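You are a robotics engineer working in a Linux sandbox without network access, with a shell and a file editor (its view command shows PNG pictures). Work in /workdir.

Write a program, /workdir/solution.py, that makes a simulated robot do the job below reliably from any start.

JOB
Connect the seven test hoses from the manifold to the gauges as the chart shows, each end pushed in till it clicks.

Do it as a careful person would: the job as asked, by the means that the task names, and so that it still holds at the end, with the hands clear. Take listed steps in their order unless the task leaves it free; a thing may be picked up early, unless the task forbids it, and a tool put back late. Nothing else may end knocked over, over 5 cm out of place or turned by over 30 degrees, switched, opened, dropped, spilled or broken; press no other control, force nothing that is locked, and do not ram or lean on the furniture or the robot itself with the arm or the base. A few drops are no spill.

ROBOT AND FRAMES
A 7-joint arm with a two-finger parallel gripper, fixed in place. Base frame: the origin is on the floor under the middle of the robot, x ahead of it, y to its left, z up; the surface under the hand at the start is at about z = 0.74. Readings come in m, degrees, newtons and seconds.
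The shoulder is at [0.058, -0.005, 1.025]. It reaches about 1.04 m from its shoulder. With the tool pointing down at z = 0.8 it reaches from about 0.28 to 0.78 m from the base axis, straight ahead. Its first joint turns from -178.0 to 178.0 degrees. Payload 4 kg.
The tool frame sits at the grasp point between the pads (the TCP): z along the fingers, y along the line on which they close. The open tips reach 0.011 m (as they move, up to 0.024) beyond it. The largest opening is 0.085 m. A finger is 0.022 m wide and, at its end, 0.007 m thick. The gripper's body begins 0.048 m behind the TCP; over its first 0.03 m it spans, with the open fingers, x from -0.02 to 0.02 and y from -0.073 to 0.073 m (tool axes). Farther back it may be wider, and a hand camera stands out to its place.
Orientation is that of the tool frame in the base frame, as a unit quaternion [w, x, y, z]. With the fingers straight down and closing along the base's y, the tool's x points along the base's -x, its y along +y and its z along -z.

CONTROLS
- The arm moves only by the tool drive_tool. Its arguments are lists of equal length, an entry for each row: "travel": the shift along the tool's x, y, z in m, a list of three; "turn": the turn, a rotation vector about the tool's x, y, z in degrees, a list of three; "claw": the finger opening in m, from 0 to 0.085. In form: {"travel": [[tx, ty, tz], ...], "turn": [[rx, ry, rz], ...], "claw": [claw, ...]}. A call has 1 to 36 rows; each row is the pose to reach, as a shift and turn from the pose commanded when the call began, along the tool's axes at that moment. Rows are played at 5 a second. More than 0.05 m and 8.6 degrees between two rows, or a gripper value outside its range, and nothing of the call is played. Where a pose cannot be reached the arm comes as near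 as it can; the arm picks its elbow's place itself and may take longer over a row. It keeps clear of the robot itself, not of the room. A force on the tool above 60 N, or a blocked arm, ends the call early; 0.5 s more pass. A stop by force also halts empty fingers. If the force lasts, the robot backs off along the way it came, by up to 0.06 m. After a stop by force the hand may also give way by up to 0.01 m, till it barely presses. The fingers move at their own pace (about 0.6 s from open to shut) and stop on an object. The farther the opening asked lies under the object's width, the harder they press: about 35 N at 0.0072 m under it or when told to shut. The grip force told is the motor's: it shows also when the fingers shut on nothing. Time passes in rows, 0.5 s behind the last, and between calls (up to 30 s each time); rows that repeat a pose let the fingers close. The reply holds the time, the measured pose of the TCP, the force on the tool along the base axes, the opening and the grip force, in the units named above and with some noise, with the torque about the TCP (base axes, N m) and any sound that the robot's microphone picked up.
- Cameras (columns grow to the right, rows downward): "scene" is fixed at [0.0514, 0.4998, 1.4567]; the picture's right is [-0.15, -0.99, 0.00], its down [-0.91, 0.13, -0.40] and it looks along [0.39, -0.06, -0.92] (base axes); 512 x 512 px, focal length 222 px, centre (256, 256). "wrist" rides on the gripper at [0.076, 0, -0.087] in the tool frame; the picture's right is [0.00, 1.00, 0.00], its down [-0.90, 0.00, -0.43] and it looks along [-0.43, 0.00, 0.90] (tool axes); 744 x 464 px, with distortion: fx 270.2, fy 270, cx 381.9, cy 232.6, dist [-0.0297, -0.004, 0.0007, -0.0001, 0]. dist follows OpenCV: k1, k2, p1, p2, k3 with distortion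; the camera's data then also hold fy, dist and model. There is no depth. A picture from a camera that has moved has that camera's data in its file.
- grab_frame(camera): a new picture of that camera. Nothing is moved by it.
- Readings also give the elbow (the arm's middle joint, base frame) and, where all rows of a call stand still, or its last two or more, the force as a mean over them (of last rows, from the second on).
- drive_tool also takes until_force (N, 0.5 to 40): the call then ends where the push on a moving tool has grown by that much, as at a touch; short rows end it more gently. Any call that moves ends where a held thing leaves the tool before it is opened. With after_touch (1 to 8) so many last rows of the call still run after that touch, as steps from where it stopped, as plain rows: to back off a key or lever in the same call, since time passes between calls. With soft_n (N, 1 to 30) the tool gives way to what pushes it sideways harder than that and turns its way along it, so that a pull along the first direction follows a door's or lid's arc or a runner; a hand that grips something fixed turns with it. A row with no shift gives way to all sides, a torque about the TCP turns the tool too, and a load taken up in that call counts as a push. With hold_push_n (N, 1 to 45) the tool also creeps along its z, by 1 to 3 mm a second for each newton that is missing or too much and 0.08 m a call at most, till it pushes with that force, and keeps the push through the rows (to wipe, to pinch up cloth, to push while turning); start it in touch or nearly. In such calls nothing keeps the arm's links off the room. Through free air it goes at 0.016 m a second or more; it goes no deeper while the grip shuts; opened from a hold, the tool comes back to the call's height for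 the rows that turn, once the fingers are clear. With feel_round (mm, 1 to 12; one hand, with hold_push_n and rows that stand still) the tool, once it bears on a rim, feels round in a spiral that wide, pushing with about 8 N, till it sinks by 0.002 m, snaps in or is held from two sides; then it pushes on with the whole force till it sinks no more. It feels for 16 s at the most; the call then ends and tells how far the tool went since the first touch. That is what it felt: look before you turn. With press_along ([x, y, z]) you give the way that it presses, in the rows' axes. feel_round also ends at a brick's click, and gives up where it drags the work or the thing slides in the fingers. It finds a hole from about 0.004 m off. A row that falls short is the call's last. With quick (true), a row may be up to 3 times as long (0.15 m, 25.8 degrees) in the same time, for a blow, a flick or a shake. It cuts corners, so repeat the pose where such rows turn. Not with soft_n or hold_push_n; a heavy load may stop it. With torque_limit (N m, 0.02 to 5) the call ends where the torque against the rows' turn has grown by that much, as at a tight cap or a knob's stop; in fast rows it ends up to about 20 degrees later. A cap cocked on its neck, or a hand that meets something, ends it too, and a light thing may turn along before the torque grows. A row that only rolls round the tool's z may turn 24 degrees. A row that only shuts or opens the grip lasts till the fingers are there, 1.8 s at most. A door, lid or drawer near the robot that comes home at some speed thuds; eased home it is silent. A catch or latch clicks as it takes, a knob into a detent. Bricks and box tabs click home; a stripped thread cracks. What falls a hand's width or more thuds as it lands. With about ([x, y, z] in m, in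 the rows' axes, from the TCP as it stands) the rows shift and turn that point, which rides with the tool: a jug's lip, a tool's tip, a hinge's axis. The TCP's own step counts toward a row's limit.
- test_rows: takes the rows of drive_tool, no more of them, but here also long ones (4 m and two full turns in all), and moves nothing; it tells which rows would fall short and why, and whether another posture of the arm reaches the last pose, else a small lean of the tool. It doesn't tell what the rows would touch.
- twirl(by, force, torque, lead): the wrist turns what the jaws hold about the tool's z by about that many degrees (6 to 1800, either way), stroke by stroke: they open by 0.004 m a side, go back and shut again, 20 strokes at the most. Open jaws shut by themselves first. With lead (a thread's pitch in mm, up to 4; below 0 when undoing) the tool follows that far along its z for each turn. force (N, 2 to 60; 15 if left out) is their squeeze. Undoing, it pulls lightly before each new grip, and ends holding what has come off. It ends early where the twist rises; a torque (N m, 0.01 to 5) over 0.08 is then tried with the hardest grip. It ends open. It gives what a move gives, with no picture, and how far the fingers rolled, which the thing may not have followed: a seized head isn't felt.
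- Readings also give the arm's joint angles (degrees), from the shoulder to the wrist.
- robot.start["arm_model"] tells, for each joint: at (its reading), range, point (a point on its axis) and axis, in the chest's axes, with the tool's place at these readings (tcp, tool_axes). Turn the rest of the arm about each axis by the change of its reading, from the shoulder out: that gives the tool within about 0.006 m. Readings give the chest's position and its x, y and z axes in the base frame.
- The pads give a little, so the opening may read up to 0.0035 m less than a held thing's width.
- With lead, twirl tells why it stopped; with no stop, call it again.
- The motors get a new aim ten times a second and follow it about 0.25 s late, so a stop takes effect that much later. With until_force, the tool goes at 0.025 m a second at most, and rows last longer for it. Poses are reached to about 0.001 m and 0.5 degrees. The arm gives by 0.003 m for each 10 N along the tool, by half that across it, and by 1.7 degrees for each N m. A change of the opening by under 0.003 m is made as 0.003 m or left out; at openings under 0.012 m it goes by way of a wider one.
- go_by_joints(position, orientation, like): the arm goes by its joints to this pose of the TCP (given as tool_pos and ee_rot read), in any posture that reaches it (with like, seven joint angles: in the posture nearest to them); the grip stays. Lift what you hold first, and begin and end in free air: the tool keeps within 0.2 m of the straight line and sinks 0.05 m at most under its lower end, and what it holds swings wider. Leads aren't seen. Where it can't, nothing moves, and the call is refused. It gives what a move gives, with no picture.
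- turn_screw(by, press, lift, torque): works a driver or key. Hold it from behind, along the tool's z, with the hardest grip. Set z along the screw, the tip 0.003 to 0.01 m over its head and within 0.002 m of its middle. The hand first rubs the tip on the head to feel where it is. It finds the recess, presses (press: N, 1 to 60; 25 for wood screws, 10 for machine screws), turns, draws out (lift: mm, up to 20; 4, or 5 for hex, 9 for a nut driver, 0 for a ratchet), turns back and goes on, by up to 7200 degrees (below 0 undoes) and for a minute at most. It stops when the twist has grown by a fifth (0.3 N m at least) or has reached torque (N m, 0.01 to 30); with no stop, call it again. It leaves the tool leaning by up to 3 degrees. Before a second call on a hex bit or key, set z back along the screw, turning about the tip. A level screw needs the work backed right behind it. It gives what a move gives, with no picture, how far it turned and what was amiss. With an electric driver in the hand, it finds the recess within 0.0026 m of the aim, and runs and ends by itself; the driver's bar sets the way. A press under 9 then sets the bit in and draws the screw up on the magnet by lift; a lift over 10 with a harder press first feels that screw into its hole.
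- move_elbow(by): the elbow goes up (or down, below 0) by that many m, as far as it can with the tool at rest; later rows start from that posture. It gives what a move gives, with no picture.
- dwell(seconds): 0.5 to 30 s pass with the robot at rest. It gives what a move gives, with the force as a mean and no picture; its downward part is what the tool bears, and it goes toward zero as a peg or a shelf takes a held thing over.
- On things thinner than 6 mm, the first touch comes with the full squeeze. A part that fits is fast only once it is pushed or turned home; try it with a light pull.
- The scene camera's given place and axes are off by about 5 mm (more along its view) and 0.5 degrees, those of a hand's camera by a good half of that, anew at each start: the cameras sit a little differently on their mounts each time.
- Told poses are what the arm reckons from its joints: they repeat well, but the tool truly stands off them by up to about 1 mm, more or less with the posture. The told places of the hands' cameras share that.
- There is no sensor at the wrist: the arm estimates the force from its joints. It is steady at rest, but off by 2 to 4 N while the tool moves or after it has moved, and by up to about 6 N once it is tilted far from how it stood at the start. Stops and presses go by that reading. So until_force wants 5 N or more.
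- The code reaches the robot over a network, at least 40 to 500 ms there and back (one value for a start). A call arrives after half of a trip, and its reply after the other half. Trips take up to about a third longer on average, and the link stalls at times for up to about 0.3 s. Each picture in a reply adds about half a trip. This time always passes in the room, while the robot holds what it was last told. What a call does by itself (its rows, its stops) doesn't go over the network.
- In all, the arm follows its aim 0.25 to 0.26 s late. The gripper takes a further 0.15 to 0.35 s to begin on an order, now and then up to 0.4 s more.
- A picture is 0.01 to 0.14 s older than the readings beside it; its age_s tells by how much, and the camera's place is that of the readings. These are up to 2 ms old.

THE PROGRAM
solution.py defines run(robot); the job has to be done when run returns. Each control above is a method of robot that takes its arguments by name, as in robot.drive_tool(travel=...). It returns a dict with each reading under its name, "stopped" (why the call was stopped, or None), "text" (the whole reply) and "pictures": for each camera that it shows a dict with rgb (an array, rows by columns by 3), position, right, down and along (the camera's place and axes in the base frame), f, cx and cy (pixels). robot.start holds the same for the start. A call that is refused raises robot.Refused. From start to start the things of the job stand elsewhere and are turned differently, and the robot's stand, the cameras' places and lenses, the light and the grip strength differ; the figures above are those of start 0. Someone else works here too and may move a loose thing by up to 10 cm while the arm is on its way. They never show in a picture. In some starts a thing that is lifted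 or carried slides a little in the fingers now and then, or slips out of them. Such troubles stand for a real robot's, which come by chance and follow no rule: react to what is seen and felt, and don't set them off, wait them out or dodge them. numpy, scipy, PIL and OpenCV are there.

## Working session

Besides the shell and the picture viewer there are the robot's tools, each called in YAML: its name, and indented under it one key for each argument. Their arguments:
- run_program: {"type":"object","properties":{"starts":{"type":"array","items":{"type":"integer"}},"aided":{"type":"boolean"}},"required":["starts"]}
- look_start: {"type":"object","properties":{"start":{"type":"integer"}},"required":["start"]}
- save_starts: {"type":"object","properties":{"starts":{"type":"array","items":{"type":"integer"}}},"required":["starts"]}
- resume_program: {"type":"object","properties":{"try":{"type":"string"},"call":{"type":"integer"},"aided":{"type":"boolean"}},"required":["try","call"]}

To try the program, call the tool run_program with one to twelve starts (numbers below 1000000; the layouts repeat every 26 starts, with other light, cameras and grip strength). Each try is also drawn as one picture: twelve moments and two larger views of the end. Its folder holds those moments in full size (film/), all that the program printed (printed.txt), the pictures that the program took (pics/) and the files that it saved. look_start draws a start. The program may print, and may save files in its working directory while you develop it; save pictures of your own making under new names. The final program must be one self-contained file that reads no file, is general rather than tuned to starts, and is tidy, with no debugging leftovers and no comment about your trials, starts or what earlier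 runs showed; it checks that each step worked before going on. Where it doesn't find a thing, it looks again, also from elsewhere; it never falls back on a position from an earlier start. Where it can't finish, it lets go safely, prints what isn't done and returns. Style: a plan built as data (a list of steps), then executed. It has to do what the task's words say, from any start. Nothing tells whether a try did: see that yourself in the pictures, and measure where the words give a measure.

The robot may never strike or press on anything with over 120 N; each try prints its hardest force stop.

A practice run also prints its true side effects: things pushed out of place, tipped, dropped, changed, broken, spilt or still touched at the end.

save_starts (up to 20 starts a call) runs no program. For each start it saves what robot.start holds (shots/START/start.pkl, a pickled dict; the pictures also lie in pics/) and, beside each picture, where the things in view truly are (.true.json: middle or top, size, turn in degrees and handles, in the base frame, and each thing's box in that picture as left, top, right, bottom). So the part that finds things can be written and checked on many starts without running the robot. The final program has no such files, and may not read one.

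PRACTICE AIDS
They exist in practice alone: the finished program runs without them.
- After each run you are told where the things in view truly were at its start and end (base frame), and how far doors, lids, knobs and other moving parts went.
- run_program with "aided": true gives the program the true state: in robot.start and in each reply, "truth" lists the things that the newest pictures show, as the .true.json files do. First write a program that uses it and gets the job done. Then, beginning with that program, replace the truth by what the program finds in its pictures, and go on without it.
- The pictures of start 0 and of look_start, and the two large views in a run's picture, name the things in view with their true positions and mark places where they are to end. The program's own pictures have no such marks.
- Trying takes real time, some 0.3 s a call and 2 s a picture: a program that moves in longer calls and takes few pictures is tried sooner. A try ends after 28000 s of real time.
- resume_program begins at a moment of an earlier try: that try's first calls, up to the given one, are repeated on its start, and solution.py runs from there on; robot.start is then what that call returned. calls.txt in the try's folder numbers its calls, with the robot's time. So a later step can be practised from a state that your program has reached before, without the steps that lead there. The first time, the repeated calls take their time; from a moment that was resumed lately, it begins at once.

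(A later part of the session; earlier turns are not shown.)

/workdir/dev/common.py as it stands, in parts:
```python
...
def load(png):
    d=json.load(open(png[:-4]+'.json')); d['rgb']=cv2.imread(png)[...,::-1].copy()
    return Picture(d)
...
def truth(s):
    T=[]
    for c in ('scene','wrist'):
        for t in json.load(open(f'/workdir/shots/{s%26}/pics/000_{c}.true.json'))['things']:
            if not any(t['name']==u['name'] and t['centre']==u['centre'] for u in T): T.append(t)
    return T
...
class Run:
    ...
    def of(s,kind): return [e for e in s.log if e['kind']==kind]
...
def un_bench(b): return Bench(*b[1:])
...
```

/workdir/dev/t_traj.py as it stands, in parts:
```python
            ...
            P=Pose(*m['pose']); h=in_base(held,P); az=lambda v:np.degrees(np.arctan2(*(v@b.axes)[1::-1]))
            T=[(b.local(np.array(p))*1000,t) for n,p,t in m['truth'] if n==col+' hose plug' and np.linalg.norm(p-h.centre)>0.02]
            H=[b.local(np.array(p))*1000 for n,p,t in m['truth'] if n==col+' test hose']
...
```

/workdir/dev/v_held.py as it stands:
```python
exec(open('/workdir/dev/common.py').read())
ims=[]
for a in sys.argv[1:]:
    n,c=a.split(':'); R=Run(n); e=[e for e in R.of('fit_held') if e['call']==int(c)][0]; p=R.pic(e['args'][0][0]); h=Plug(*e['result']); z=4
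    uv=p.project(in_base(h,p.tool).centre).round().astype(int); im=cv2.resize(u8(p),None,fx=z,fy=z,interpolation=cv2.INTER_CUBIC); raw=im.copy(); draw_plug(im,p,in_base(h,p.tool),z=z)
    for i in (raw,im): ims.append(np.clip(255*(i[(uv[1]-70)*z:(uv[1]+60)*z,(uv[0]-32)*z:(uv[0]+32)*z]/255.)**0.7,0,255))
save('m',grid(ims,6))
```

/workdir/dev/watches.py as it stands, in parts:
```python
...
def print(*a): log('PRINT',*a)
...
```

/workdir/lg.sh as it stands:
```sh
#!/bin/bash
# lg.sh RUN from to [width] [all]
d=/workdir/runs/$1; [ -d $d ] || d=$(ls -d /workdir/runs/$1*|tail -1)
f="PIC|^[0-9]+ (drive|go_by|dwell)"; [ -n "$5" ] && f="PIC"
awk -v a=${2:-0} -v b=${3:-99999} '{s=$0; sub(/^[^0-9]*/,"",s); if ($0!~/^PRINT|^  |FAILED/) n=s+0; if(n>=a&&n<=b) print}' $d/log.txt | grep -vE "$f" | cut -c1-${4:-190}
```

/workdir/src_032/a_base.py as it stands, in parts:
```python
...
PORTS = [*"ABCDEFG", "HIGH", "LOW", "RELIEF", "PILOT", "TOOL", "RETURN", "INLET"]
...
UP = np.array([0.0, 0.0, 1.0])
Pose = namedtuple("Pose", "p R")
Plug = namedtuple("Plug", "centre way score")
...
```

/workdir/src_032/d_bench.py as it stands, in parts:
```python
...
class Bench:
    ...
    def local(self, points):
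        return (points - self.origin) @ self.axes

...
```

```bash
cd /workdir; export OMP_NUM_THREADS=1 OPENBLAS_NUM_THREADS=1; cat > dev/t_pk2.py <<'E'
exec(open('/workdir/dev/common.py').read())
for a in sys.argv[1:]:
    n,c0,c1,port=a.split(':'); R=Run(n); c0=int(c0); c1=int(c1); port=PORTS.index(port)
    st=[e for e in R.of('state') if e['at']=='enter' and e['call']<=c0][-1]; s=st['state']; b=un_bench(s['bench']); lean=st['args'][1]; side=np.cross(UP,lean); col=s['colour']
    top=b.ports[port]
    # true port: seated plugs at the end
    T=[np.array(t[1]) for e in R.of('move')[-400:] for t in e['truth'] if 'plug' in t[0] and np.linalg.norm(np.array(t[1])-top-0.013*UP)<0.005]
    tp=np.median(T,0) if T else top
    print(a,col,'true port off (lean,side)',((tp-top)@np.c_[lean,side]*1000).round(1),len(T))
    out=[]
    for e in R.of('move'):
        if c0<e['call']<=c1:
            P=Pose(*e['pose']); t=[t for t in e['truth'] if t[0]==col+' hose plug' and np.linalg.norm(np.array(t[1])-P.p)<0.05]
            if t and (e['call']-c0)%2==1:
                d=(np.array(t[0][1])-tp*[1,1,0]-top*UP)@np.c_[lean,side,UP]*1000
                out.append('%.1f,%.1f,%.0f/%s'%(*d,t[0][2]))
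    print('   ',' '.join(out))
E
python3 dev/t_pk2.py 032_start14:373:419:TOOL 032_start14:808:854:RELIEF 032_start14:998:1051:LOW 032_start18:53:101:A 032_start18:879:936:E 032_start2:1170:1217:D 032_start22:1007:1039:B; python3 dev/v_held.py 032_start14:373 032_start14:808 032_start14:998 032_start18:53 032_start2:1170 032_start22:355
```

```text
032_start14:373:419:TOOL yellow true port off (lean,side) [0. 0.] 0
    1.0,1.4,32/5 1.0,1.4,25/5 -0.4,1.4,25/5 2.4,1.4,25/5 -1.1,0.6,25/5 3.1,0.6,25/5 0.3,0.6,25/6 -0.4,-0.1,25/6 2.4,1.4,25/6 1.0,-0.1,25/5 -0.4,1.4,25/5 1.0,-1.5,38/2 0.3,0.6,32/5 0.3,0.6,25/5 -1.1,0.6,25/5 1.7,0.6,25/5 -2.5,0.6,25/5 1.7,0.6,25/5 0.3,0.6,25/5 -0.4,-0.1,25/5 1.0,1.4,25/5 0.3,-0.8,24/4 -1.1,0.6,25/4
032_start14:808:854:RELIEF red true port off (lean,side) [ 0.1 -0. ] 314
    -1.4,-0.2,30/18 -1.4,-0.2,24/18 -3.6,0.1,24/18 -1.4,-0.2,24/18 -5.0,-0.2,23/18 0.8,-0.6,25/18 -2.8,-0.5,24/18 -3.4,-1.3,24/18 -0.8,0.6,24/18 -0.6,-0.8,25/18 -2.2,0.3,24/18 -1.1,-1.6,36/19 -0.6,-0.8,30/29 -0.6,-0.8,23/29 -2.0,-1.1,23/29 -0.6,-0.8,23/29 -4.2,-0.7,23/29 0.8,-0.6,23/29 -1.4,-0.2,23/29 -2.5,-1.9,23/29 0.0,0.0,23/29 0.2,-1.4,23/29 -1.4,-0.2,23/29
032_start14:998:1051:LOW green true port off (lean,side) [ 0.3 -0. ] 111
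    -0.7,0.7,32/4 0.0,0.0,24/4 -1.4,-1.4,23/5 1.4,0.0,27/5 -2.1,-0.7,26/5 -0.7,-0.7,25/7 3.5,-0.7,25/7 0.7,-0.7,25/7 0.0,-1.4,28/7 0.0,-1.4,25/7 2.8,0.0,25/7 2.1,-0.7,27/7 2.1,-0.7,25/7 0.0,0.0,25/7 -0.7,0.7,26/8 1.4,1.4,30/8 1.4,1.4,27/8 3.5,0.7,26/8 0.0,0.0,26/8 5.7,0.0,26/8 2.1,0.7,27/8 2.1,-0.7,27/8 3.5,0.7,27/8 3.5,-0.7,27/8 1.4,1.4,27/8 1.4,1.4,31/8
032_start18:53:101:A red true port off (lean,side) [0. 0.] 0
    -0.3,-1.4,31/1 -1.3,-1.5,25/1 -2.4,-0.6,25/2 0.6,-0.3,24/1 -3.4,-0.7,25/1 1.7,-1.2,23/1 -1.3,-1.5,26/1 -0.2,-2.4,26/1 -2.4,-0.6,26/1 -2.3,-1.6,26/1 -0.4,-0.4,26/2 0.7,-1.3,23/1 -0.2,-2.4,38/3 -1.4,-0.5,31/7 -1.4,-0.5,25/7 -2.4,-0.6,25/7 -0.4,-0.4,25/7 -3.3,-1.7,25/7 1.6,-0.2,25/7 -1.3,-1.5,25/7 -0.3,-1.4,25/7 -2.5,0.4,25/7 -3.3,-1.7,25/7 -0.4,-0.4,25/7
032_start18:879:936:E white true port off (lean,side) [ 1.  -0.4] 63
    -0.9,-0.4,32/1 -1.3,0.5,24/1 -2.2,0.1,24/4 0.0,0.0,25/4 -2.2,0.1,23/6 2.2,-0.1,26/6 0.0,0.0,27/5 1.3,-0.5,26/5 -1.3,0.5,26/5 -2.2,0.1,22/4 -1.8,-0.8,23/3 0.9,0.4,26/3 1.4,1.8,31/3 0.0,0.0,32/1 0.0,0.0,23/1 -2.2,0.1,24/3 0.9,0.4,27/3 0.0,0.0,23/1 -3.1,-0.4,25/1 0.9,0.4,24/1 -0.9,-0.4,24/1 0.4,-0.9,27/1 0.0,0.0,23/1 -1.3,0.5,24/2 -1.8,-0.8,27/3 -1.8,-0.8,23/4 -0.4,0.9,24/2 0.9,0.4,26/0
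032_start2:1170:1217:D green true port off (lean,side) [-0.5  0.3] 119
    -0.3,-0.9,31/0 -0.9,0.3,25/1 -2.2,-0.3,25/1 0.9,-0.3,23/1 -3.2,0.1,26/1 1.3,0.6,26/1 -1.3,-0.6,27/1 -2.6,-1.2,26/2 0.3,0.9,26/2 0.6,-1.3,26/2 -1.9,0.7,27/2 -1.9,0.7,31/2 -0.9,0.3,31/1 -3.2,0.1,26/1 0.0,0.0,26/1 -3.5,-0.9,26/2 1.3,0.6,26/2 -0.9,0.3,26/1 -1.3,-0.6,26/1 0.3,0.9,26/1 0.6,-1.3,26/1 0.3,0.9,27/0 0.0,0.0,30/2
032_start22:1007:1039:B blue true port off (lean,side) [-0.4  0.7] 135
    0.0,0.0,33/10 0.2,-1.4,25/10 -1.4,-0.2,28/10 -0.8,0.6,25/10 2.2,-0.3,25/10 -2.2,0.3,27/10 -1.4,-0.2,25/10 2.2,-0.3,25/10 0.6,0.8,28/10 0.8,-0.6,25/10 -0.6,-0.8,25/10 2.0,1.1,27/10 2.2,-0.3,25/10 2.5,-1.7,24/9 -0.2,1.4,28/9 0.6,0.8,25/9Traceback (most recent call last):
  File "/workdir/dev/v_held.py", line 4, in <module>
    n,c=a.split(':'); R=Run(n); e=[e for e in R.of('fit_held') if e['call']==int(c)][0]; p=R.pic(e['args'][0][0]); h=Plug(*e['result']); z=4
                                                                                           ~~~~~^^^^^^^^^^^^^^^^^
  File "<string>", line 60, in pic
KeyError: 'pic'
```

View /workdir/v/m.png

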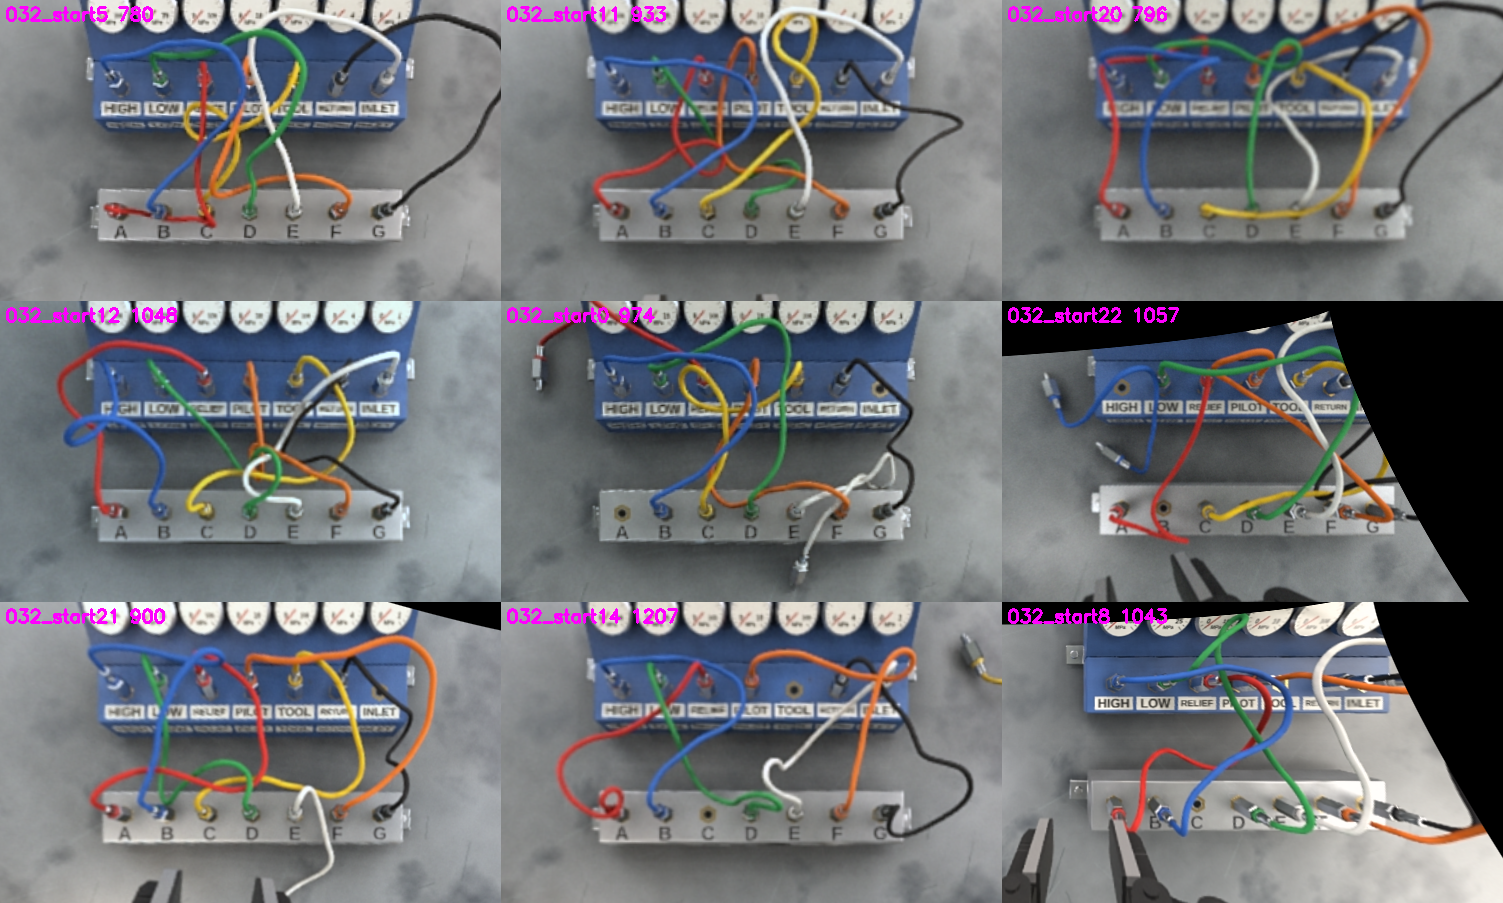

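```bash
cd /workdir; export OMP_NUM_THREADS=1; ./lg.sh 032_start18 872 900 170 all | cut -c1-175; echo; ./lg.sh 032_start2 1168 1185 170 all; sed -i "s/p=R.pic(e\['args'\]\[0\]\[0\])/p=R.pic(e['args'][0] if e['args'][0][0]=='pic' else e['args'][0][0])/" dev/v_held.py; python3 dev/v_held.py 032_start14:373 032_start14:808 032_start14:998 032_start18:53 032_start2:1170 032_start22:355
```

```text
872 go_by 1918.3 0 q [33, 20, 0, 74, 6, 86, 102] (118.4 -83.8 349.6) F [-0.1, -0.4, -3.1] o 0.0173 30.1   
873 go_by 1920.8 0 q [47, 21, 0, 87, 34, 86, 93] (158.6 -134.5 328.3) F [0.1, -0.6, -5.2] o 0.0173 30.6   
874 dwell 1924.2 0 q [47, 21, 0, 87, 34, 86, 93] (158.6 -134.3 328.4) F [0.09, -0.61, -5.56] o 0.0173 30.4   
875 go_by 1925.5 0 q [46, 25, -1, 90, 35, 85, 97] (161.0 -147.1 287.4) F [1.1, -1.5, -3.1] o 0.0173 31.0   
876 go_by 1927.8 0 q [51, 28, -2, 96, 41, 60, 76] (105.3 -44.3 217.8) F [-0.1, -1.1, -4.5] o 0.0173 30.6   
877 go_by 1929.6 0 q [60, 39, 0, 96, 45, 52, 61] (28.9 -4.8 130.4) F [-2.9, -0.3, -3.2] o 0.0173 30.9   
878 drive 1931.5 5 q [61, 42, 0, 98, 48, 48, 57] (29.0 -5.1 92.9) F [-2.63, -0.42, -2.95] o 0.0173 31.0   
< 879 fit_held 0.3s [-5.9  0.6 21.4] pitch 33.2 yaw 0.5 0.76 from [-6.3 -0.7 20.4] pitch 34.1 yaw -0.4 0.70 T(45.3 0.1 78.0) tilt 1 tool[-5.8  0.8 21.4] M(45.5 -0.0 78.0)
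< 879 port_shift 0.0s -0.0 -0.2 n10
880 drive 1933.4 1 q [60, 42, 0, 98, 48, 47, 58] (29.2 -4.9 88.7) F [0.0, -0.8, -1.4] o 0.0173 30.8   
881 drive 1934.9 3 q [60, 42, 0, 98, 48, 47, 58] (28.8 -4.9 88.7) F [-0.3, -0.9, -1.8] o 0.0173 30.5   
882 drive 1937.6 11 q [60, 43, 0, 99, 49, 46, 57] (29.4 -5.5 81.4) F [-1.3, -1.6, -0.1] o 0.0173 30.7 stopped in row 9: the force on the tool changed by as much as was as
883 drive 1939.1 3 q [60, 43, 0, 98, 48, 46, 57] (29.7 -4.8 83.5) F [0.0, 0.6, -3.0] o 0.0173 30.6   
884 drive 1941.0 7 q [60, 43, 0, 99, 49, 46, 57] (30.2 -4.9 81.3) F [-0.3, -0.9, -0.8] o 0.0173 30.4 stopped in row 5: the force on the tool changed by as much as was ask
885 drive 1942.5 3 q [60, 43, 0, 98, 48, 46, 57] (27.8 -5.5 84.0) F [0.4, -0.6, -1.3] o 0.0173 31.4   
886 drive 1944.4 7 q [60, 43, 0, 98, 49, 46, 57] (28.0 -5.7 82.3) F [-0.8, -0.7, -1.5] o 0.0173 30.5 stopped in row 5: the force on the tool changed by as much as was ask
887 drive 1945.9 3 q [60, 43, 0, 98, 49, 46, 58] (30.6 -4.1 83.5) F [-2.0, -1.6, -3.3] o 0.0173 30.7   
888 drive 1948.2 7 q [60, 43, 0, 99, 49, 46, 57] (31.1 -4.7 80.5) F [0.4, 0.1, -1.3] o 0.0173 30.5 stopped in row 7: the force on the tool changed by as much as was asked
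889 drive 1950.1 5 q [60, 43, 0, 99, 49, 45, 57] (30.8 -4.5 79.0) F [-1.0, -1.0, 5.0] o 0.0173 31.0   
890 drive 1951.5 3 q [61, 43, 0, 98, 49, 46, 57] (26.8 -6.3 83.0) F [0.3, -1.5, -4.1] o 0.0173 31.1   
891 drive 1953.5 7 q [61, 43, 0, 99, 49, 46, 56] (26.8 -6.0 82.2) F [-0.8, -0.6, -1.2] o 0.0173 31.0 stopped in row 5: the force on the tool changed by as much as was ask
892 drive 1954.9 3 q [60, 43, 0, 98, 48, 47, 57] (28.5 -5.7 83.7) F [-0.9, -0.5, -3.1] o 0.0173 30.9   
893 drive 1956.9 7 q [60, 43, 0, 98, 49, 46, 57] (28.5 -5.2 81.8) F [-2.4, 1.4, -2.4] o 0.0173 30.4 stopped in row 5: the force on the tool changed by as much as was aske
894 drive 1958.3 3 q [60, 43, 0, 98, 49, 47, 57] (27.7 -5.2 83.3) F [-2.3, -0.8, -1.8] o 0.0173 30.5   
895 drive 1960.3 7 q [60, 43, 0, 98, 49, 46, 57] (27.9 -5.1 82.2) F [0.0, -0.8, -1.6] o 0.0173 30.6 stopped in row 5: the force on the tool changed by as much as was aske
896 drive 1961.8 3 q [60, 43, 0, 98, 49, 46, 57] (29.6 -5.4 83.0) F [-2.6, 1.2, -2.0] o 0.0173 30.7   
897 drive 1964.0 7 q [60, 43, 0, 99, 49, 46, 56] (30.1 -5.0 80.4) F [1.1, 0.1, -2.1] o 0.0173 31.1 stopped in row 7: the force on the tool changed by as much as was asked
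898 drive 1965.9 5 q [60, 43, 0, 98, 49, 46, 56] (30.5 -5.0 78.9) F [0.8, -0.6, 3.9] o 0.0173 30.9   
899 drive 1967.4 3 q [60, 43, 0, 98, 48, 47, 58] (28.9 -5.0 83.1) F [-1.2, -0.1, -1.8] o 0.0173 31.5   
900 drive 1969.7 7 q [60, 43, 0, 98, 49, 46, 57] (29.9 -4.8 80.1) F [-1.3, -1.6, -1.6] o 0.0173 30.9 stopped in row 7: the force on the tool changed by as much as was ask

1168 go_by 2816.9 0 q [38, 29, 0, 117, 41, 53, 40] (-14.9 -5.4 131.4) F [2.1, 0.9, -1.3] o 0.0172 35.6   
1169 drive 2818.9 5 q [39, 34, 1, 118, 44, 48, 35] (-14.0 -5.5 93.5) F [-1.17, 0.57, 1.41] o 0.0172 35.7   
< 1170 fit_held 0.2s [-5.6  0.3 19.6] pitch 36.1 yaw 1.4 0.63 from [-5.   0.1 20.5] pitch 34.0 yaw -0.0 0.62 T(2.6 0.9 80.0) tilt 2 tool[-7.  -0.2 21.7] M(0.2 0.5 80.9)
< 1170 port_shift 0.0s 0.0 -0.7 n11
1171 drive 2821.2 2 q [41, 36, 2, 119, 46, 48, 33] (-15.5 -6.2 85.8) F [0.6, 1.4, -0.7] o 0.0172 35.9   
1172 drive 2822.8 3 q [41, 36, 2, 119, 46, 47, 33] (-15.6 -6.1 84.9) F [-0.2, 1.2, -0.5] o 0.0172 36.2   
1173 drive 2825.0 10 q [41, 37, 2, 119, 46, 47, 33] (-14.7 -6.2 80.1) F [1.6, 1.3, 1.4] o 0.0172 36.0 stopped in row 6: the force on the tool changed by as much as was as
1174 drive 2826.6 3 q [41, 37, 2, 119, 46, 47, 33] (-13.7 -6.0 81.8) F [1.0, 1.9, 0.8] o 0.0172 36.2   
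1175 drive 2828.4 7 q [41, 37, 2, 119, 46, 47, 33] (-14.0 -5.9 80.5) F [0.9, 3.0, 1.0] o 0.0172 36.1 stopped in row 4: the force on the tool changed by as much as was ask
1176 drive 2830.0 3 q [41, 37, 2, 119, 46, 47, 33] (-16.3 -6.0 81.5) F [1.8, 2.5, 0.1] o 0.0172 35.6   
1177 drive 2832.2 7 q [41, 37, 2, 119, 46, 47, 32] (-16.5 -6.3 78.6) F [-0.4, 1.8, 2.1] o 0.0172 35.5 stopped in row 6: the force on the tool changed by as much as was as
1178 drive 2834.1 5 q [41, 37, 2, 119, 46, 47, 32] (-16.4 -6.4 77.5) F [-0.3, 2.0, 8.4] o 0.0172 36.0   
1179 drive 2835.7 3 q [41, 37, 2, 119, 47, 47, 33] (-12.7 -5.1 80.9) F [-1.4, 1.4, -1.6] o 0.0172 36.0   
1180 drive 2837.5 7 q [41, 37, 2, 119, 47, 47, 33] (-12.8 -5.2 80.3) F [-1.8, 1.1, -1.4] o 0.0172 35.8 stopped in row 4: the force on the tool changed by as much as was a
1181 drive 2839.0 3 q [41, 37, 1, 119, 46, 47, 33] (-17.3 -7.4 81.4) F [0.9, 0.0, -0.7] o 0.0172 35.4   
1182 drive 2840.9 7 q [41, 37, 2, 119, 46, 47, 32] (-17.2 -6.7 79.2) F [-0.5, -0.7, 2.9] o 0.0172 35.1 stopped in row 5: the force on the tool changed by as much as was a
1183 drive 2842.4 3 q [41, 37, 2, 119, 46, 47, 33] (-15.5 -6.1 81.9) F [0.2, 0.5, 1.6] o 0.0172 35.1   
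1184 drive 2844.2 7 q [41, 37, 2, 119, 46, 47, 32] (-15.9 -6.1 79.8) F [0.7, 0.8, 2.8] o 0.0172 35.8 stopped in row 4: the force on the tool changed by as much as was ask
1185 drive 2845.8 3 q [41, 37, 2, 119, 46, 47, 33] (-13.6 -4.9 81.7) F [-0.2, 2.7, -0.3] o 0.0172 35.8   
```

View /workdir/v/m.png

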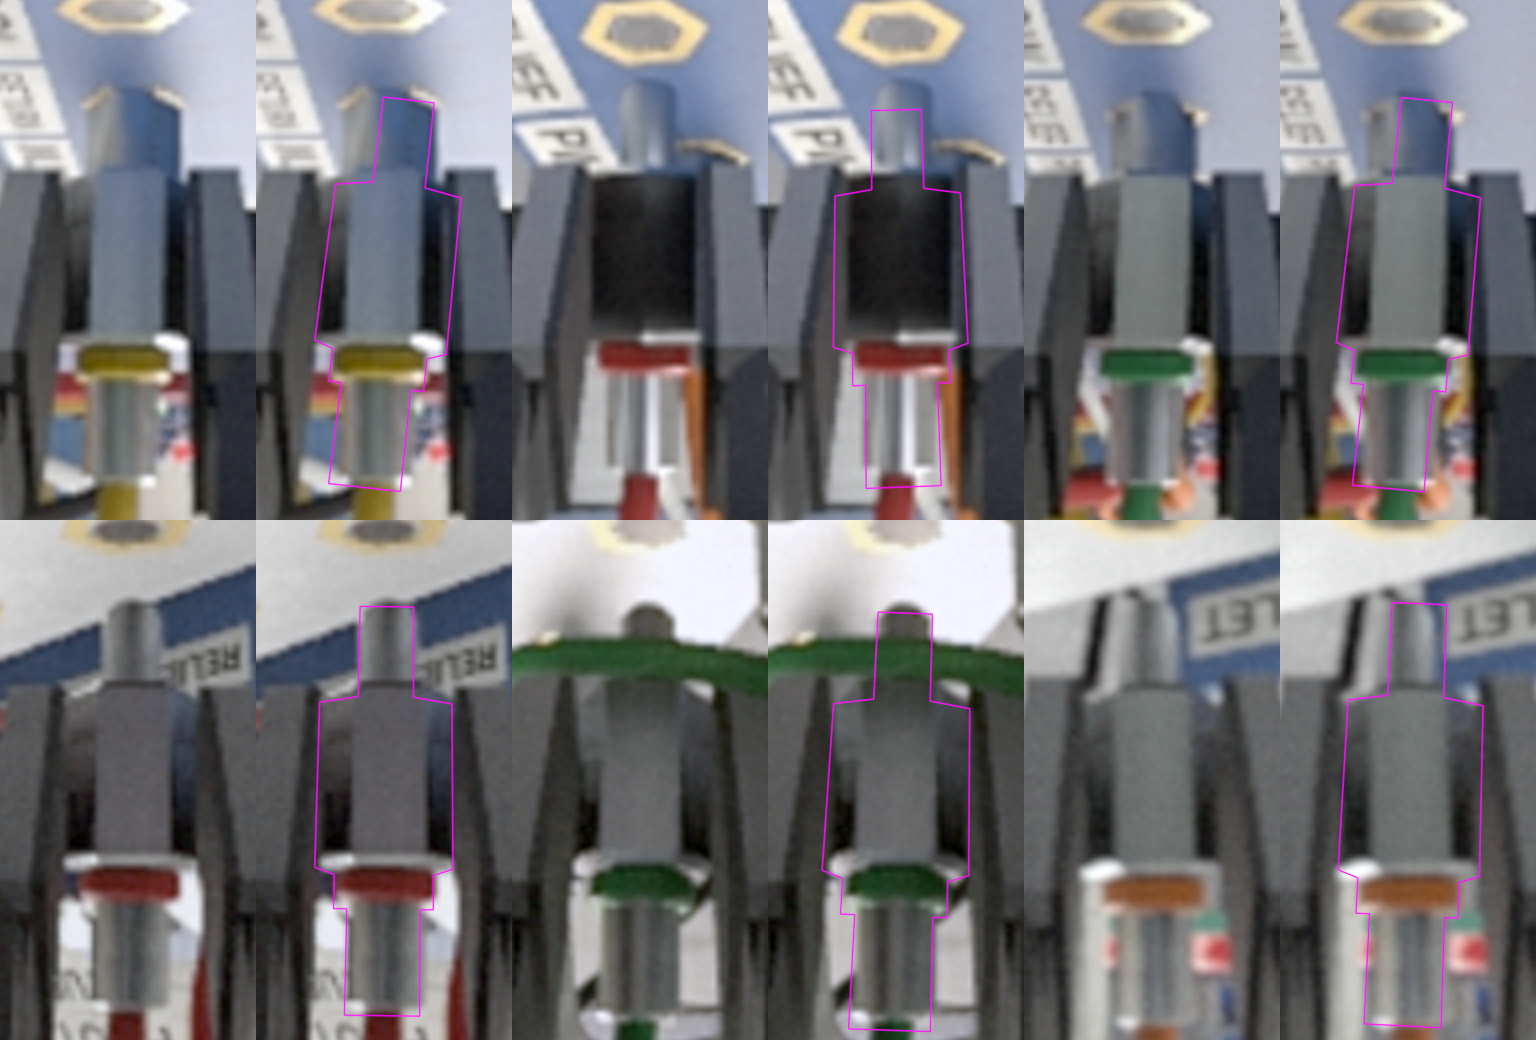

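```bash
cd /workdir; export OMP_NUM_THREADS=1; cat dev/t_z.py; python3 dev/t_z.py 032 | cut -c1-220 | head -70; grep -c sweep runs/032_start*/log.txt | tr '\n' ' '
```

```text
exec(open('/workdir/dev/common.py').read())
for d in sorted(glob.glob(f'/workdir/runs/{sys.argv[1]}*')):
    R=Run(d.split('/')[-1]); s=R.of('state')[-1]['state']; b=un_bench(s['bench']); hist={}
    for e in R.of('move'):
        for n,c,t in e['truth']:
            if 'plug' in n:
                k=np.linalg.norm((b.ports-c)[:,:2],axis=1).argmin()
                if np.linalg.norm((b.ports[k]-c)[:2])<0.004 and c[2]<0.806 and k in ENDS[n.split()[0]]:
                    h=hist.setdefault(k,[])
                    z=round(c[2]*1000)-795
                    if not h or h[-1][1]!=z: h.append((e['call'],z))
    for k,h in hist.items():
        zs=[z for _,z in h]
        i=zs.index(min(zs))
        if max(zs[i:])>0: print(d.split('/')[-1],PORTS[k],' '.join('%d:%d'%x for x in h[max(0,i-1):][-14:]))
032_start0 E 74:4 75:0 121:1 221:2 1082:1 1083:0
032_start0 RELIEF 745:4 748:0 846:1 847:2
032_start12 C 86:4 87:0 119:1 122:2
032_start12 A 550:5 552:0 1026:9 1027:8 1028:9 1029:8 1030:6 1031:5 1036:6 1039:5 1040:4 1041:0
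032_start12 RELIEF 603:4 604:0 609:3 968:2
032_start14 C 344:4 345:0 513:1 515:2 517:1 537:5 1262:10 1263:9 1265:8 1266:6 1274:5 1275:0
032_start14 TOOL 451:10
032_start17 E 96:5 110:0 199:1
032_start17 F 646:0 764:1
032_start18 A 135:5 148:0 176:1
032_start2 G 191:0 864:1
032_start2 C 281:5 288:0 361:1 761:0
032_start2 F 421:5 425:0 561:1
032_start2 D 867:3 1031:9 1032:10 1033:9 1034:7 1035:6 1036:7 1041:6 1042:4 1044:0 1075:1 1078:2 1177:10 1178:9
032_start20 C 250:4 253:0 285:1 309:2 311:1 312:2 314:1 317:2 402:3
032_start21 E 494:5 501:0 1034:2
032_start22 A 582:4 584:0 641:1 848:0
032_start22 RELIEF 635:4 636:0 641:1
032_start5 B 730:3 732:1 733:3 734:6
032_start8 D 832:4 833:0 881:1 883:2
runs/032_start0/log.txt:0 runs/032_start11/log.txt:0 runs/032_start12/log.txt:0 runs/032_start14/log.txt:0 runs/032_start17/log.txt:0 runs/032_start18/log.txt:0 runs/032_start2/log.txt:0 runs/032_start20/log.txt:0 runs/032_start21/log.txt:0 runs/032_start22/log.txt:0 runs/032_start5/log.txt:0 runs/032_start8/log.txt:0 
```

```bash
cd /workdir; export OMP_NUM_THREADS=1; cat > dev/t_fit.py <<'E'
exec(open('/workdir/dev/common.py').read())
rows=[]
for d in sorted(glob.glob('/workdir/runs/%s_start*'%sys.argv[1])):
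    R=Run(os.path.basename(d)); M=R.of('move'); F=R.of('fit_held'); E=R.of('enter')
    for st in [e for e in R.of('state') if e['at']=='enter']:
        c=st['call']; f=[e for e in F if e['call']>c][:1]
        if not f or f[0]['call']>c+3: continue
        f=f[0]; col=st['state']['colour']
        def T(call):
            e=[e for e in M if e['call']==call]
            if not e: return None
            P=Pose(*e[0]['pose']); t=[t for t in e[0]['truth'] if t[0]==col+' hose plug' and np.linalg.norm(np.array(t[1])-P.p)<0.05]
            return t[0] if t else None
        a,b=T(f['call']-1),T(f['call']+1)
        g,h=Plug(*f['args'][1]),Plug(*f['result'])
        end=[e['call'] for e in E if c<e['call']<c+80][:1]
        dp=np.degrees(np.arctan2(h.way[0],h.way[2])-np.arctan2(g.way[0],g.way[2])); dy=np.degrees(h.way[1]-g.way[1])
        rows.append((d[-7:],f['call'],a[2] if a else -1,b[2] if b else -1,dp,dy,h.score,end[0]-f['call'] if end else 99))
A=np.array([r[2:] for r in rows]); ok=(A[:,0]>=0)&(A[:,1]>=0)
print(len(rows),ok.sum(),'before',np.bincount(A[ok,0].astype(int)),'after',np.bincount(A[ok,1].astype(int)))
print('calls',np.bincount(A[:,-1].astype(int)//2)[:30])
for r in rows:
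    if r[2]>=4 or r[3]>=4 or abs(r[5])>2.5 or r[7]>12: print(r[0],r[1],'tilt %d->%d dp %.1f dy %.1f s %.2f calls %d'%r[2:])
E
python3 dev/t_fit.py 032
```

```text
170 131 before [16 60 19 13 10  4  1  1  3  0  0  0  1  1  0  0  0  0  0  1  0  0  0  0  0  0  0  0  0  0  0  0  0  0  0  0  0  0  1] after [12 36 33 20 12  4  5  3  2  0  2  0  0  0  0  0  0  0  1  0  0  0  0  0  0  0  0  0  0  0  0  0  0  0  0  0  0  0  0  1]
calls [ 0 38 70 12 10  8  6  1  1  2  3  1  0  0  2  2  1  1  1  1  0  0  0  0  1  0  0  1  0  0]
_start0 452 tilt 13->10 dp 2.3 dy 1.0 s 0.61 calls 6
_start0 686 tilt 4->2 dp 1.9 dy -0.2 s 0.77 calls 3
_start0 772 tilt 6->5 dp -1.4 dy 2.0 s 0.77 calls 4
start11 131 tilt 5->4 dp -0.7 dy -0.4 s 0.49 calls 10
start11 200 tilt 4->5 dp 0.7 dy -1.0 s 0.77 calls 4
start11 593 tilt 2->1 dp 1.4 dy -3.4 s 0.67 calls 4
start12 68 tilt 0->2 dp -0.7 dy -2.7 s 0.72 calls 3
start12 349 tilt 5->1 dp 0.3 dy -5.3 s 0.60 calls 4
start12 525 tilt 0->2 dp 0.9 dy -2.6 s 0.68 calls 13
start12 573 tilt 3->4 dp 0.6 dy 0.2 s 0.61 calls 13
start12 644 tilt 1->3 dp 1.5 dy -2.5 s 0.69 calls 13
start12 810 tilt 1->2 dp 1.1 dy 0.7 s 0.61 calls 39
start14 253 tilt 2->3 dp 1.9 dy 3.6 s 0.67 calls 4
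start14 373 tilt 2->5 dp -0.4 dy 6.0 s 0.63 calls 99
start14 448 tilt 0->0 dp -0.4 dy 0.5 s 0.63 calls 33
start14 694 tilt -1->3 dp 1.1 dy -0.2 s 0.53 calls 15
start14 808 tilt 19->18 dp 0.6 dy -2.2 s 0.48 calls 99
start14 998 tilt 2->4 dp 1.2 dy 5.3 s 0.70 calls 99
start14 1182 tilt 5->2 dp 2.3 dy -0.9 s 0.53 calls 4
start17 51 tilt 1->2 dp -0.3 dy 3.0 s 0.66 calls 3
start17 433 tilt 8->8 dp -0.1 dy 1.3 s 0.49 calls 28
start17 580 tilt -1->-1 dp 1.1 dy 3.3 s 0.54 calls 3
start18 53 tilt 1->1 dp 1.7 dy 0.8 s 0.74 calls 99
start18 127 tilt 38->39 dp 1.0 dy 0.1 s 0.78 calls 4
start18 628 tilt 4->4 dp -0.5 dy -0.8 s 0.61 calls 12
start18 679 tilt 1->6 dp 1.3 dy 7.1 s 0.61 calls 8
start18 730 tilt 1->1 dp 1.1 dy 0.7 s 0.56 calls 18
start18 785 tilt 1->3 dp -0.0 dy -4.1 s 0.64 calls 8
start18 879 tilt 1->1 dp -0.9 dy 0.9 s 0.76 calls 99
start18 994 tilt 4->7 dp -0.1 dy -5.4 s 0.56 calls 48
start18 1097 tilt 1->6 dp -2.7 dy -5.9 s 0.43 calls 28
_start2 154 tilt -1->-1 dp 1.0 dy 3.1 s 0.51 calls 3
_start2 190 tilt 1->3 dp -0.3 dy -2.3 s 0.56 calls 23
_start2 321 tilt 3->7 dp 0.6 dy 7.5 s 0.49 calls 20
_start2 401 tilt 4->1 dp 2.0 dy -2.0 s 0.54 calls 10
_start2 597 tilt 2->6 dp -0.2 dy 8.6 s 0.65 calls 5
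_start2 695 tilt 3->4 dp 0.1 dy -2.5 s 0.65 calls 18
_start2 759 tilt 4->4 dp 0.5 dy 0.9 s 0.80 calls 54
_start2 1170 tilt 2->0 dp 2.1 dy 1.4 s 0.63 calls 99
start20 406 tilt 4->3 dp -1.4 dy 1.0 s 0.60 calls 3
start20 616 tilt 1->3 dp 1.9 dy 3.4 s 0.66 calls 20
start21 117 tilt -1->1 dp 0.9 dy -2.5 s 0.74 calls 4
start21 381 tilt 5->4 dp 2.2 dy 3.7 s 0.59 calls 4
start21 437 tilt 4->3 dp -0.7 dy 0.9 s 0.58 calls 3
start21 479 tilt 1->2 dp 0.1 dy 3.0 s 0.65 calls 3
start21 716 tilt 1->2 dp -1.1 dy 2.8 s 0.59 calls 3
start21 868 tilt 7->5 dp 1.0 dy 0.3 s 0.69 calls 3
start21 1069 tilt 12->10 dp 2.0 dy 1.4 s 0.55 calls 30
start22 140 tilt 4->6 dp -0.6 dy 4.8 s 0.52 calls 4
start22 184 tilt 1->4 dp -0.3 dy 4.8 s 0.47 calls 16
start22 355 tilt -1->-1 dp 1.2 dy 2.6 s 0.69 calls 99
start22 496 tilt -1->-1 dp 0.8 dy 2.8 s 0.49 calls 30
start22 610 tilt 2->3 dp 1.1 dy 0.9 s 0.55 calls 13
start22 660 tilt 8->6 dp 2.1 dy 3.5 s 0.46 calls 12
start22 765 tilt 3->4 dp 0.2 dy 3.0 s 0.67 calls 3
start22 845 tilt 1->2 dp 0.8 dy -1.1 s 0.62 calls 20
start22 973 tilt 0->7 dp 0.1 dy 7.3 s 0.52 calls 99
start22 1097 tilt 0->4 dp -0.9 dy 4.3 s 0.59 calls 4
start22 1155 tilt 8->8 dp 0.1 dy -0.0 s 0.64 calls 35
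_start5 343 tilt 0->4 dp -0.5 dy 3.7 s 0.57 calls 3
_start5 539 tilt 1->2 dp 0.9 dy 3.0 s 0.79 calls 4
_start8 104 tilt -1->-1 dp 0.5 dy 5.2 s 0.73 calls 7
_start8 401 tilt -1->6 dp 2.5 dy 0.1 s 0.73 calls 4
_start8 460 tilt 4->3 dp 0.8 dy -0.4 s 0.75 calls 4
_start8 630 tilt 1->4 dp 1.3 dy 4.1 s 0.66 calls 37
```

```bash
cd /workdir; export OMP_NUM_THREADS=1; ./lg.sh 032_start18 125 300 230 | grep -v "free_ends\|port_shift\|holds_well" | cut -c1-215
```

```text
< 127 fit_held 0.3s [-6.7 -0.  20.1] pitch 45.7 yaw 0.3 0.78 from [-6.1 -1.2 20.6] pitch 44.7 yaw 0.2 0.73 T(-126.5 24.6 65.0) tilt 38 tool[-12.5  13.2  45.9] T(-137.1 -0.2 79.0) tilt 2 tool[-5.2  1.  19.1] M(-135.1
< 131 enter 0.3s depth 2.8 [-6.5 -0.2 19.9] pitch 45.7 yaw 0.3 0.78 T(-137.1 -0.2 64.0) tilt 2 tool[-5.7  0.2 19.3]
< 137 push 0.0s False depth 7.0 T(-125.1 30.3 47.0) tilt 48 T(-135.7 -0.2 60.0) tilt 1
!148 drive 338.1 3 q [75, 47, -11, 96, 63, 57, 45] (-142.2 -6.0 90.2) F [1.91, 0.74, 11.36] o 0.0091 30.9  ['heard: snap'] 
< 149 push 0.0s True depth 14.1 T(-104.6 14.0 62.0) tilt 43 T(-135.7 -0.2 55.0) tilt 1
===== 152 t=344 plug in both ends of the red hose
< 169 locate 10.0s red 6 pics r1.82 (-141.4 39.6 8.5) az29 el-1 s0.60 T(-142.8 39.4 8.0) tilt 90 T(-135.7 -0.2 55.0) tilt 0
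< 169 plug_grasp 0.0s cost inf (-141.4 39.6 7.5) az29 el0 s0.60 tilt 56 roll 0 depth 0.0 claw 28 flip 1
< 169 hose_grasp 1.3s cost 0.6 (-186.2 -95.6 66.0) az70 el-49 s0.00 tilt 40 roll 0 depth 14.0 claw 45 flip -1 along 0.192
< 175 pick 0.1s o 0.0029 curl 0.2 [-13.9  -1.2   8. ] pitch -50.0 yaw -0.2 0.00 
< 175 combing_line 0.2s (-57.1 -77.7 25.9)(111.4 -65.7 25.9)
> 175 carry (-186 -95 200) (-43 -78 200)
< 187 locate 2.0s red 2 pics r1.89 (-162.1 -44.0 9.1) az147 el-1 s0.74 T(-165.3 -44.0 9.0) tilt 90 T(-135.0 -0.9 56.0) tilt 3
< 187 plug_grasp 0.0s cost inf (-162.1 -44.0 7.5) az147 el0 s0.74 tilt 56 roll 0 depth 0.0 claw 28 flip 1
< 187 hose_grasp 1.2s cost 0.2 (-28.5 -38.5 78.2) az161 el-10 s0.00 tilt 0 roll 0 depth 14.0 claw 45 flip 1 along 0.192
< 192 pick 0.0s o 0.0041 curl -0.7 [-6.7 -0.5  4.8] pitch 89.8 yaw 0.1 0.00 
< 192 combing_line 0.2s (-57.1 -77.7 25.9)(111.4 -65.7 25.9)
> 192 carry (-28 -38 200) (-64 -78 200)
!193 go_by 464.2 0 q [52, 29, 1, 89, 5, 57, -94] (-33.4 -28.2 193.5) F [0.1, -0.1, -2.9] o 0.0041 5.8  ['heard: pop'] 
< 193 carry SETBACK a plug was pulled out of its port
< 193 comb SETBACK a plug was pulled out of its port
PRINT plug in both ends of the red hose: a plug was pulled out of its port
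< 195 recover 0.0s 
< 205 find_pulled_plugs 0.4s {}
< 209 locate 1.9s red 2 pics r2.39 (16.2 -43.3 7.5) az23 el5 s0.76 | (18.1 -43.4 4.1) az21 el16 s0.52 T(15.7 -45.2 9.0) tilt 99 T(-42.2 -92.0 11.0) tilt 71
< 209 plug_grasp 0.1s cost inf (16.2 -43.3 7.5) az23 el0 s0.76 tilt 56 roll 0 depth 0.0 claw 28 flip 1
< 209 hose_grasp 0.7s cost 0.4 (-92.8 -2.5 68.6) az-14 el33 s0.00 tilt 0 roll 0 depth 14.0 claw 45 flip 1 along 0.216
< 215 pick 0.0s o 0.0041 curl 1.0 [-4.8 -0.3  6.1] pitch 89.9 yaw -0.0 0.00 
< 216 resting_place 0.3s (78.3 -101.0 7.5) az1 el0 s1.00
> 216 carry (-93 -2 142) (-250 -2 35)h (-240 -80 35)h (-110 -104 25)h (-110 -104 -20)h (3 -102 117)
!228 go_by 542.9 0 q [78, 23, 0, 109, 23, 56, -46] (-107.7 -172.8 164.3) F [-0.4, 0.1, -4.1] o 0.024 0.1  ['heard: thud, thud'] 
< 257 survey 1.3s 
< 263 locate SETBACK the red hose was not found
PRINT plug in both ends of the red hose: the red hose was not found
< 265 recover 0.0s 
< 295 survey 1.2s 
```

```bash
cd /workdir; export OMP_NUM_THREADS=1; ./lg.sh 032_start8 0 40 200 | cut -c1-200; grep -n "yellow" runs/032_start8/log.txt | head -20 | cut -c1-200; python3 - <<'E'
exec(open('/workdir/dev/common.py').read())
R=Run('032_start8'); s=R.of('state')[-1]['state']; b=un_bench(s['bench']); print(b.origin,np.degrees(b.yaw))
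for t in truth(8):
    if 'yellow' in t['name']: print(t['name'],b.local(np.array(t['centre'])).round(3),np.linalg.norm(t['centre'][:2]).round(2))
for e in R.of('find_hose')[:16]:
    if e['args'][1]=='yellow': print(e['call'],[p[1] for p in e['args'][0]],e['result'] and [(b.local(p[0]).round(3),round(p[2],2)) for p in e['result'][2]],e['result'] and e['result'][1].mean())
E
```

```text
===== 2 t=1 find the bench
< 13 calibrate 1.2s [ 1.6319 -0.6727 -3.0826 -1.1618  3.1844 -3.1557]
===== 13 t=28 find the hoses
< 33 survey 35.0s 
     red r3.26 (147.6 -86.4 6.0) az150 el2 s0.84 | (167.5 -51.5 6.6) az150 el3 s0.89
     blue r3.06 (-199.5 -63.8 6.9) az-16 el0 s0.80 | (-213.9 -98.0 6.4) az-19 el-0 s0.81
     green r3.16 (-204.6 98.4 6.4) az-5 el2 s0.82 | (-201.0 138.2 6.3) az-6 el1 s0.83
     orange r3.17 (-207.2 17.6 6.6) az10 el1 s0.82 | (-212.4 53.1 6.8) az9 el0 s0.78
     white r2.89 (249.8 -76.0 7.7) az154 el1 s0.72 | (231.5 -111.6 7.2) az153 el-2 s0.74
     black r2.50 (192.5 116.1 6.4) az158 el2 s0.72 | (178.3 78.0 6.2) az160 el0 s0.66
< 33 connections 0.0s {'blue': ['orange'], 'white': ['red']} black yellow orange red white green blue
===== 33 t=90 clear the way for the black hose
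===== 33 t=90 plug in one end of the black hose
< 37 locate 1.9s black 2 pics r2.52 (178.3 78.3 8.2) az160 el4 s0.72 | (192.7 116.2 8.1) az159 el1 s0.72 
< 37 plug_grasp 0.2s cost 0.0 (192.7 116.2 7.5) az159 el0 s0.72 tilt 56 roll 0 depth 0.0 claw 28 flip 1
44:< 33 connections 0.0s {'blue': ['orange'], 'white': ['red']} black yellow orange red white green blue
173:===== 135 t=299 clear the way for the yellow hose
174:===== 135 t=299 plug in one end of the yellow hose
196:< 155 locate SETBACK the yellow hose was not found
197:PRINT plug in one end of the yellow hose: the yellow hose was not found
222:< 177 locate SETBACK the yellow hose was not found
223:PRINT plug in one end of the yellow hose: the yellow hose was not found
248:< 199 locate SETBACK the yellow hose was not found
249:PRINT plug in one end of the yellow hose: the yellow hose was not found
274:< 221 locate SETBACK the yellow hose was not found
275:PRINT plug in one end of the yellow hose: the yellow hose was not found
300:< 243 locate SETBACK the yellow hose was not found
301:PRINT plug in one end of the yellow hose: the yellow hose was not found
305:===== FAILED plug in one end of the yellow hose
306:===== 245 t=520 plug in both ends of the yellow hose
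328:< 265 locate SETBACK the yellow hose was not found
329:PRINT plug in both ends of the yellow hose: the yellow hose was not found
354:< 287 locate SETBACK the yellow hose was not found
355:PRINT plug in both ends of the yellow hose: the yellow hose was not found
380:< 309 locate SETBACK the yellow hose was not found
[0.52   0.0596 0.74  ] 0.05194175230136387
yellow test hose [0.336 0.291 0.003] 0.86
yellow hose plug [0.252 0.222 0.007] 0.77
yellow hose plug [0.233 0.257 0.007] 0.8
23 [15, 17, 19, 21, 23] None None
33 [25, 27, 29, 31, 33] [(array([0.252, 0.222, 0.007]), 0.86)] 0.3088927363352874
145 [137, 139, 141, 143, 145] None None
```

```bash
cd /workdir; export OMP_NUM_THREADS=1; python3 - <<'E'
exec(open('/workdir/dev/common.py').read())
r=pickle.load(open('rough.pkl','rb')); print(r[0] if isinstance(r,dict) else r[0])
print([t for t in truth(8) if 'yellow' in t['name']][:2])
print([t['name'] for t in truth(8) if 'hose' not in t['name']])
E
cat src/d_bench.py | sed -n 1,50p
```

```text
(np.float64(0.3243318840130333), np.float64(0.48084179208192446), np.float64(0.8377580409572782))
[{'name': 'yellow test hose', 'centre': [0.811, -0.276, 0.743], 'corners': [[0.86, -0.326, 0.742], [0.788, -0.193, 0.747], [0.753, -0.213, 0.747], [0.833, -0.342, 0.742]], 'top_z': 0.747, 'box': [311, 264, 353, 277]}, {'name': 'yellow hose plug', 'centre': [0.742, -0.192, 0.747], 'size': [0.015, 0.017, 0.05], 'yaw': 122.0, 'tilt': 90, 'foot_top_z': [0.74, 0.755], 'box': [297, 268, 311, 273]}]
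[]
# ---------------------------------------------------------------- the bench

class Bench:
    """Where the manifold and the gauge box stand."""

    def __init__(self, x, y, yaw):
        self.origin = np.array([x, y, TABLE])
        self.yaw = yaw
        self.ey = heading(yaw)
        self.ex = np.cross(self.ey, UP)
        self.axes = np.stack([self.ex, self.ey, UP], 1)
        self.ports = self.world([[(i - 3) * PORT_PITCH, row, PORT_HEIGHT] for row in (0, GAUGE_ROW) for i in range(7)])

    def world(self, points):
        return self.origin + np.asarray(points) @ self.axes.T

    def local(self, points):
        return (points - self.origin) @ self.axes

    def surface(self, points):
        """The height of the table or fixture under points."""
        x, y, _ = np.moveaxis(self.local(points), -1, 0)
        manifold = PORT_HEIGHT * (abs(y + 0.002) < 0.027)
        gauges = np.interp(y, [0.1, 0.162, 0.235, 0.255], [PORT_HEIGHT, PORT_HEIGHT, 0.095, 0.095], 0, 0)
        return TABLE + (abs(x) < 0.162) * (manifold + gauges)


def spot_gauge_box(picture):
    """The bench pose that best explains the blue in a picture, and its score (0 to 1)."""
    red, green, blue = np.moveaxis(picture.rgb + 8, 2, 0)
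    blueness = np.clip(((blue - red) / (blue + red) - 0.08) / 0.12, 0, 1) * (blue > green)
    unseen = np.ones_like(blueness)
    xs = np.arange(-3, 4) * PORT_PITCH
    groups = [(1.0, [(1.1 * x, y, z) for x in xs for y, z in ((0.15, 0.042), (0.167, 0.047), (0.245, 0.095))]),
              (-0.5, [(x, 0.195, 0.08) for x in xs]),
              (-0.8, [(x, 0, 0.042) for x in xs] + [(x, 0.29, 0.095) for x in xs[::2]]
               + [(x, y, 0.02) for x in (-0.195, 0.195) for y in (0.11, 0.15, 0.2)])]
    bearing, radius, skew = combinations(
        np.radians(np.arange(-130, 130, 1.0)), np.arange(0.33, 0.8, 0.01), np.radians(np.arange(-40, 41, 4.0)))
    origin, ey = heading(bearing) * radius[:, None] + TABLE * UP, heading(bearing + skew)
    ex = np.cross(ey, UP)
    score = np.zeros(len(origin))
    for weight, points in groups:
        for x, y, z in points:
            uv = picture.project(origin + x * ex + y * ey + z * UP)
            score += weight / len(points) * (sample(blueness, uv) + 0.5 * (weight < 0) * (1 - sample(unseen, uv)))
    best = score.argmax()
    return Bench(*origin[best, :2], bearing[best] + skew[best]), score[best]
```

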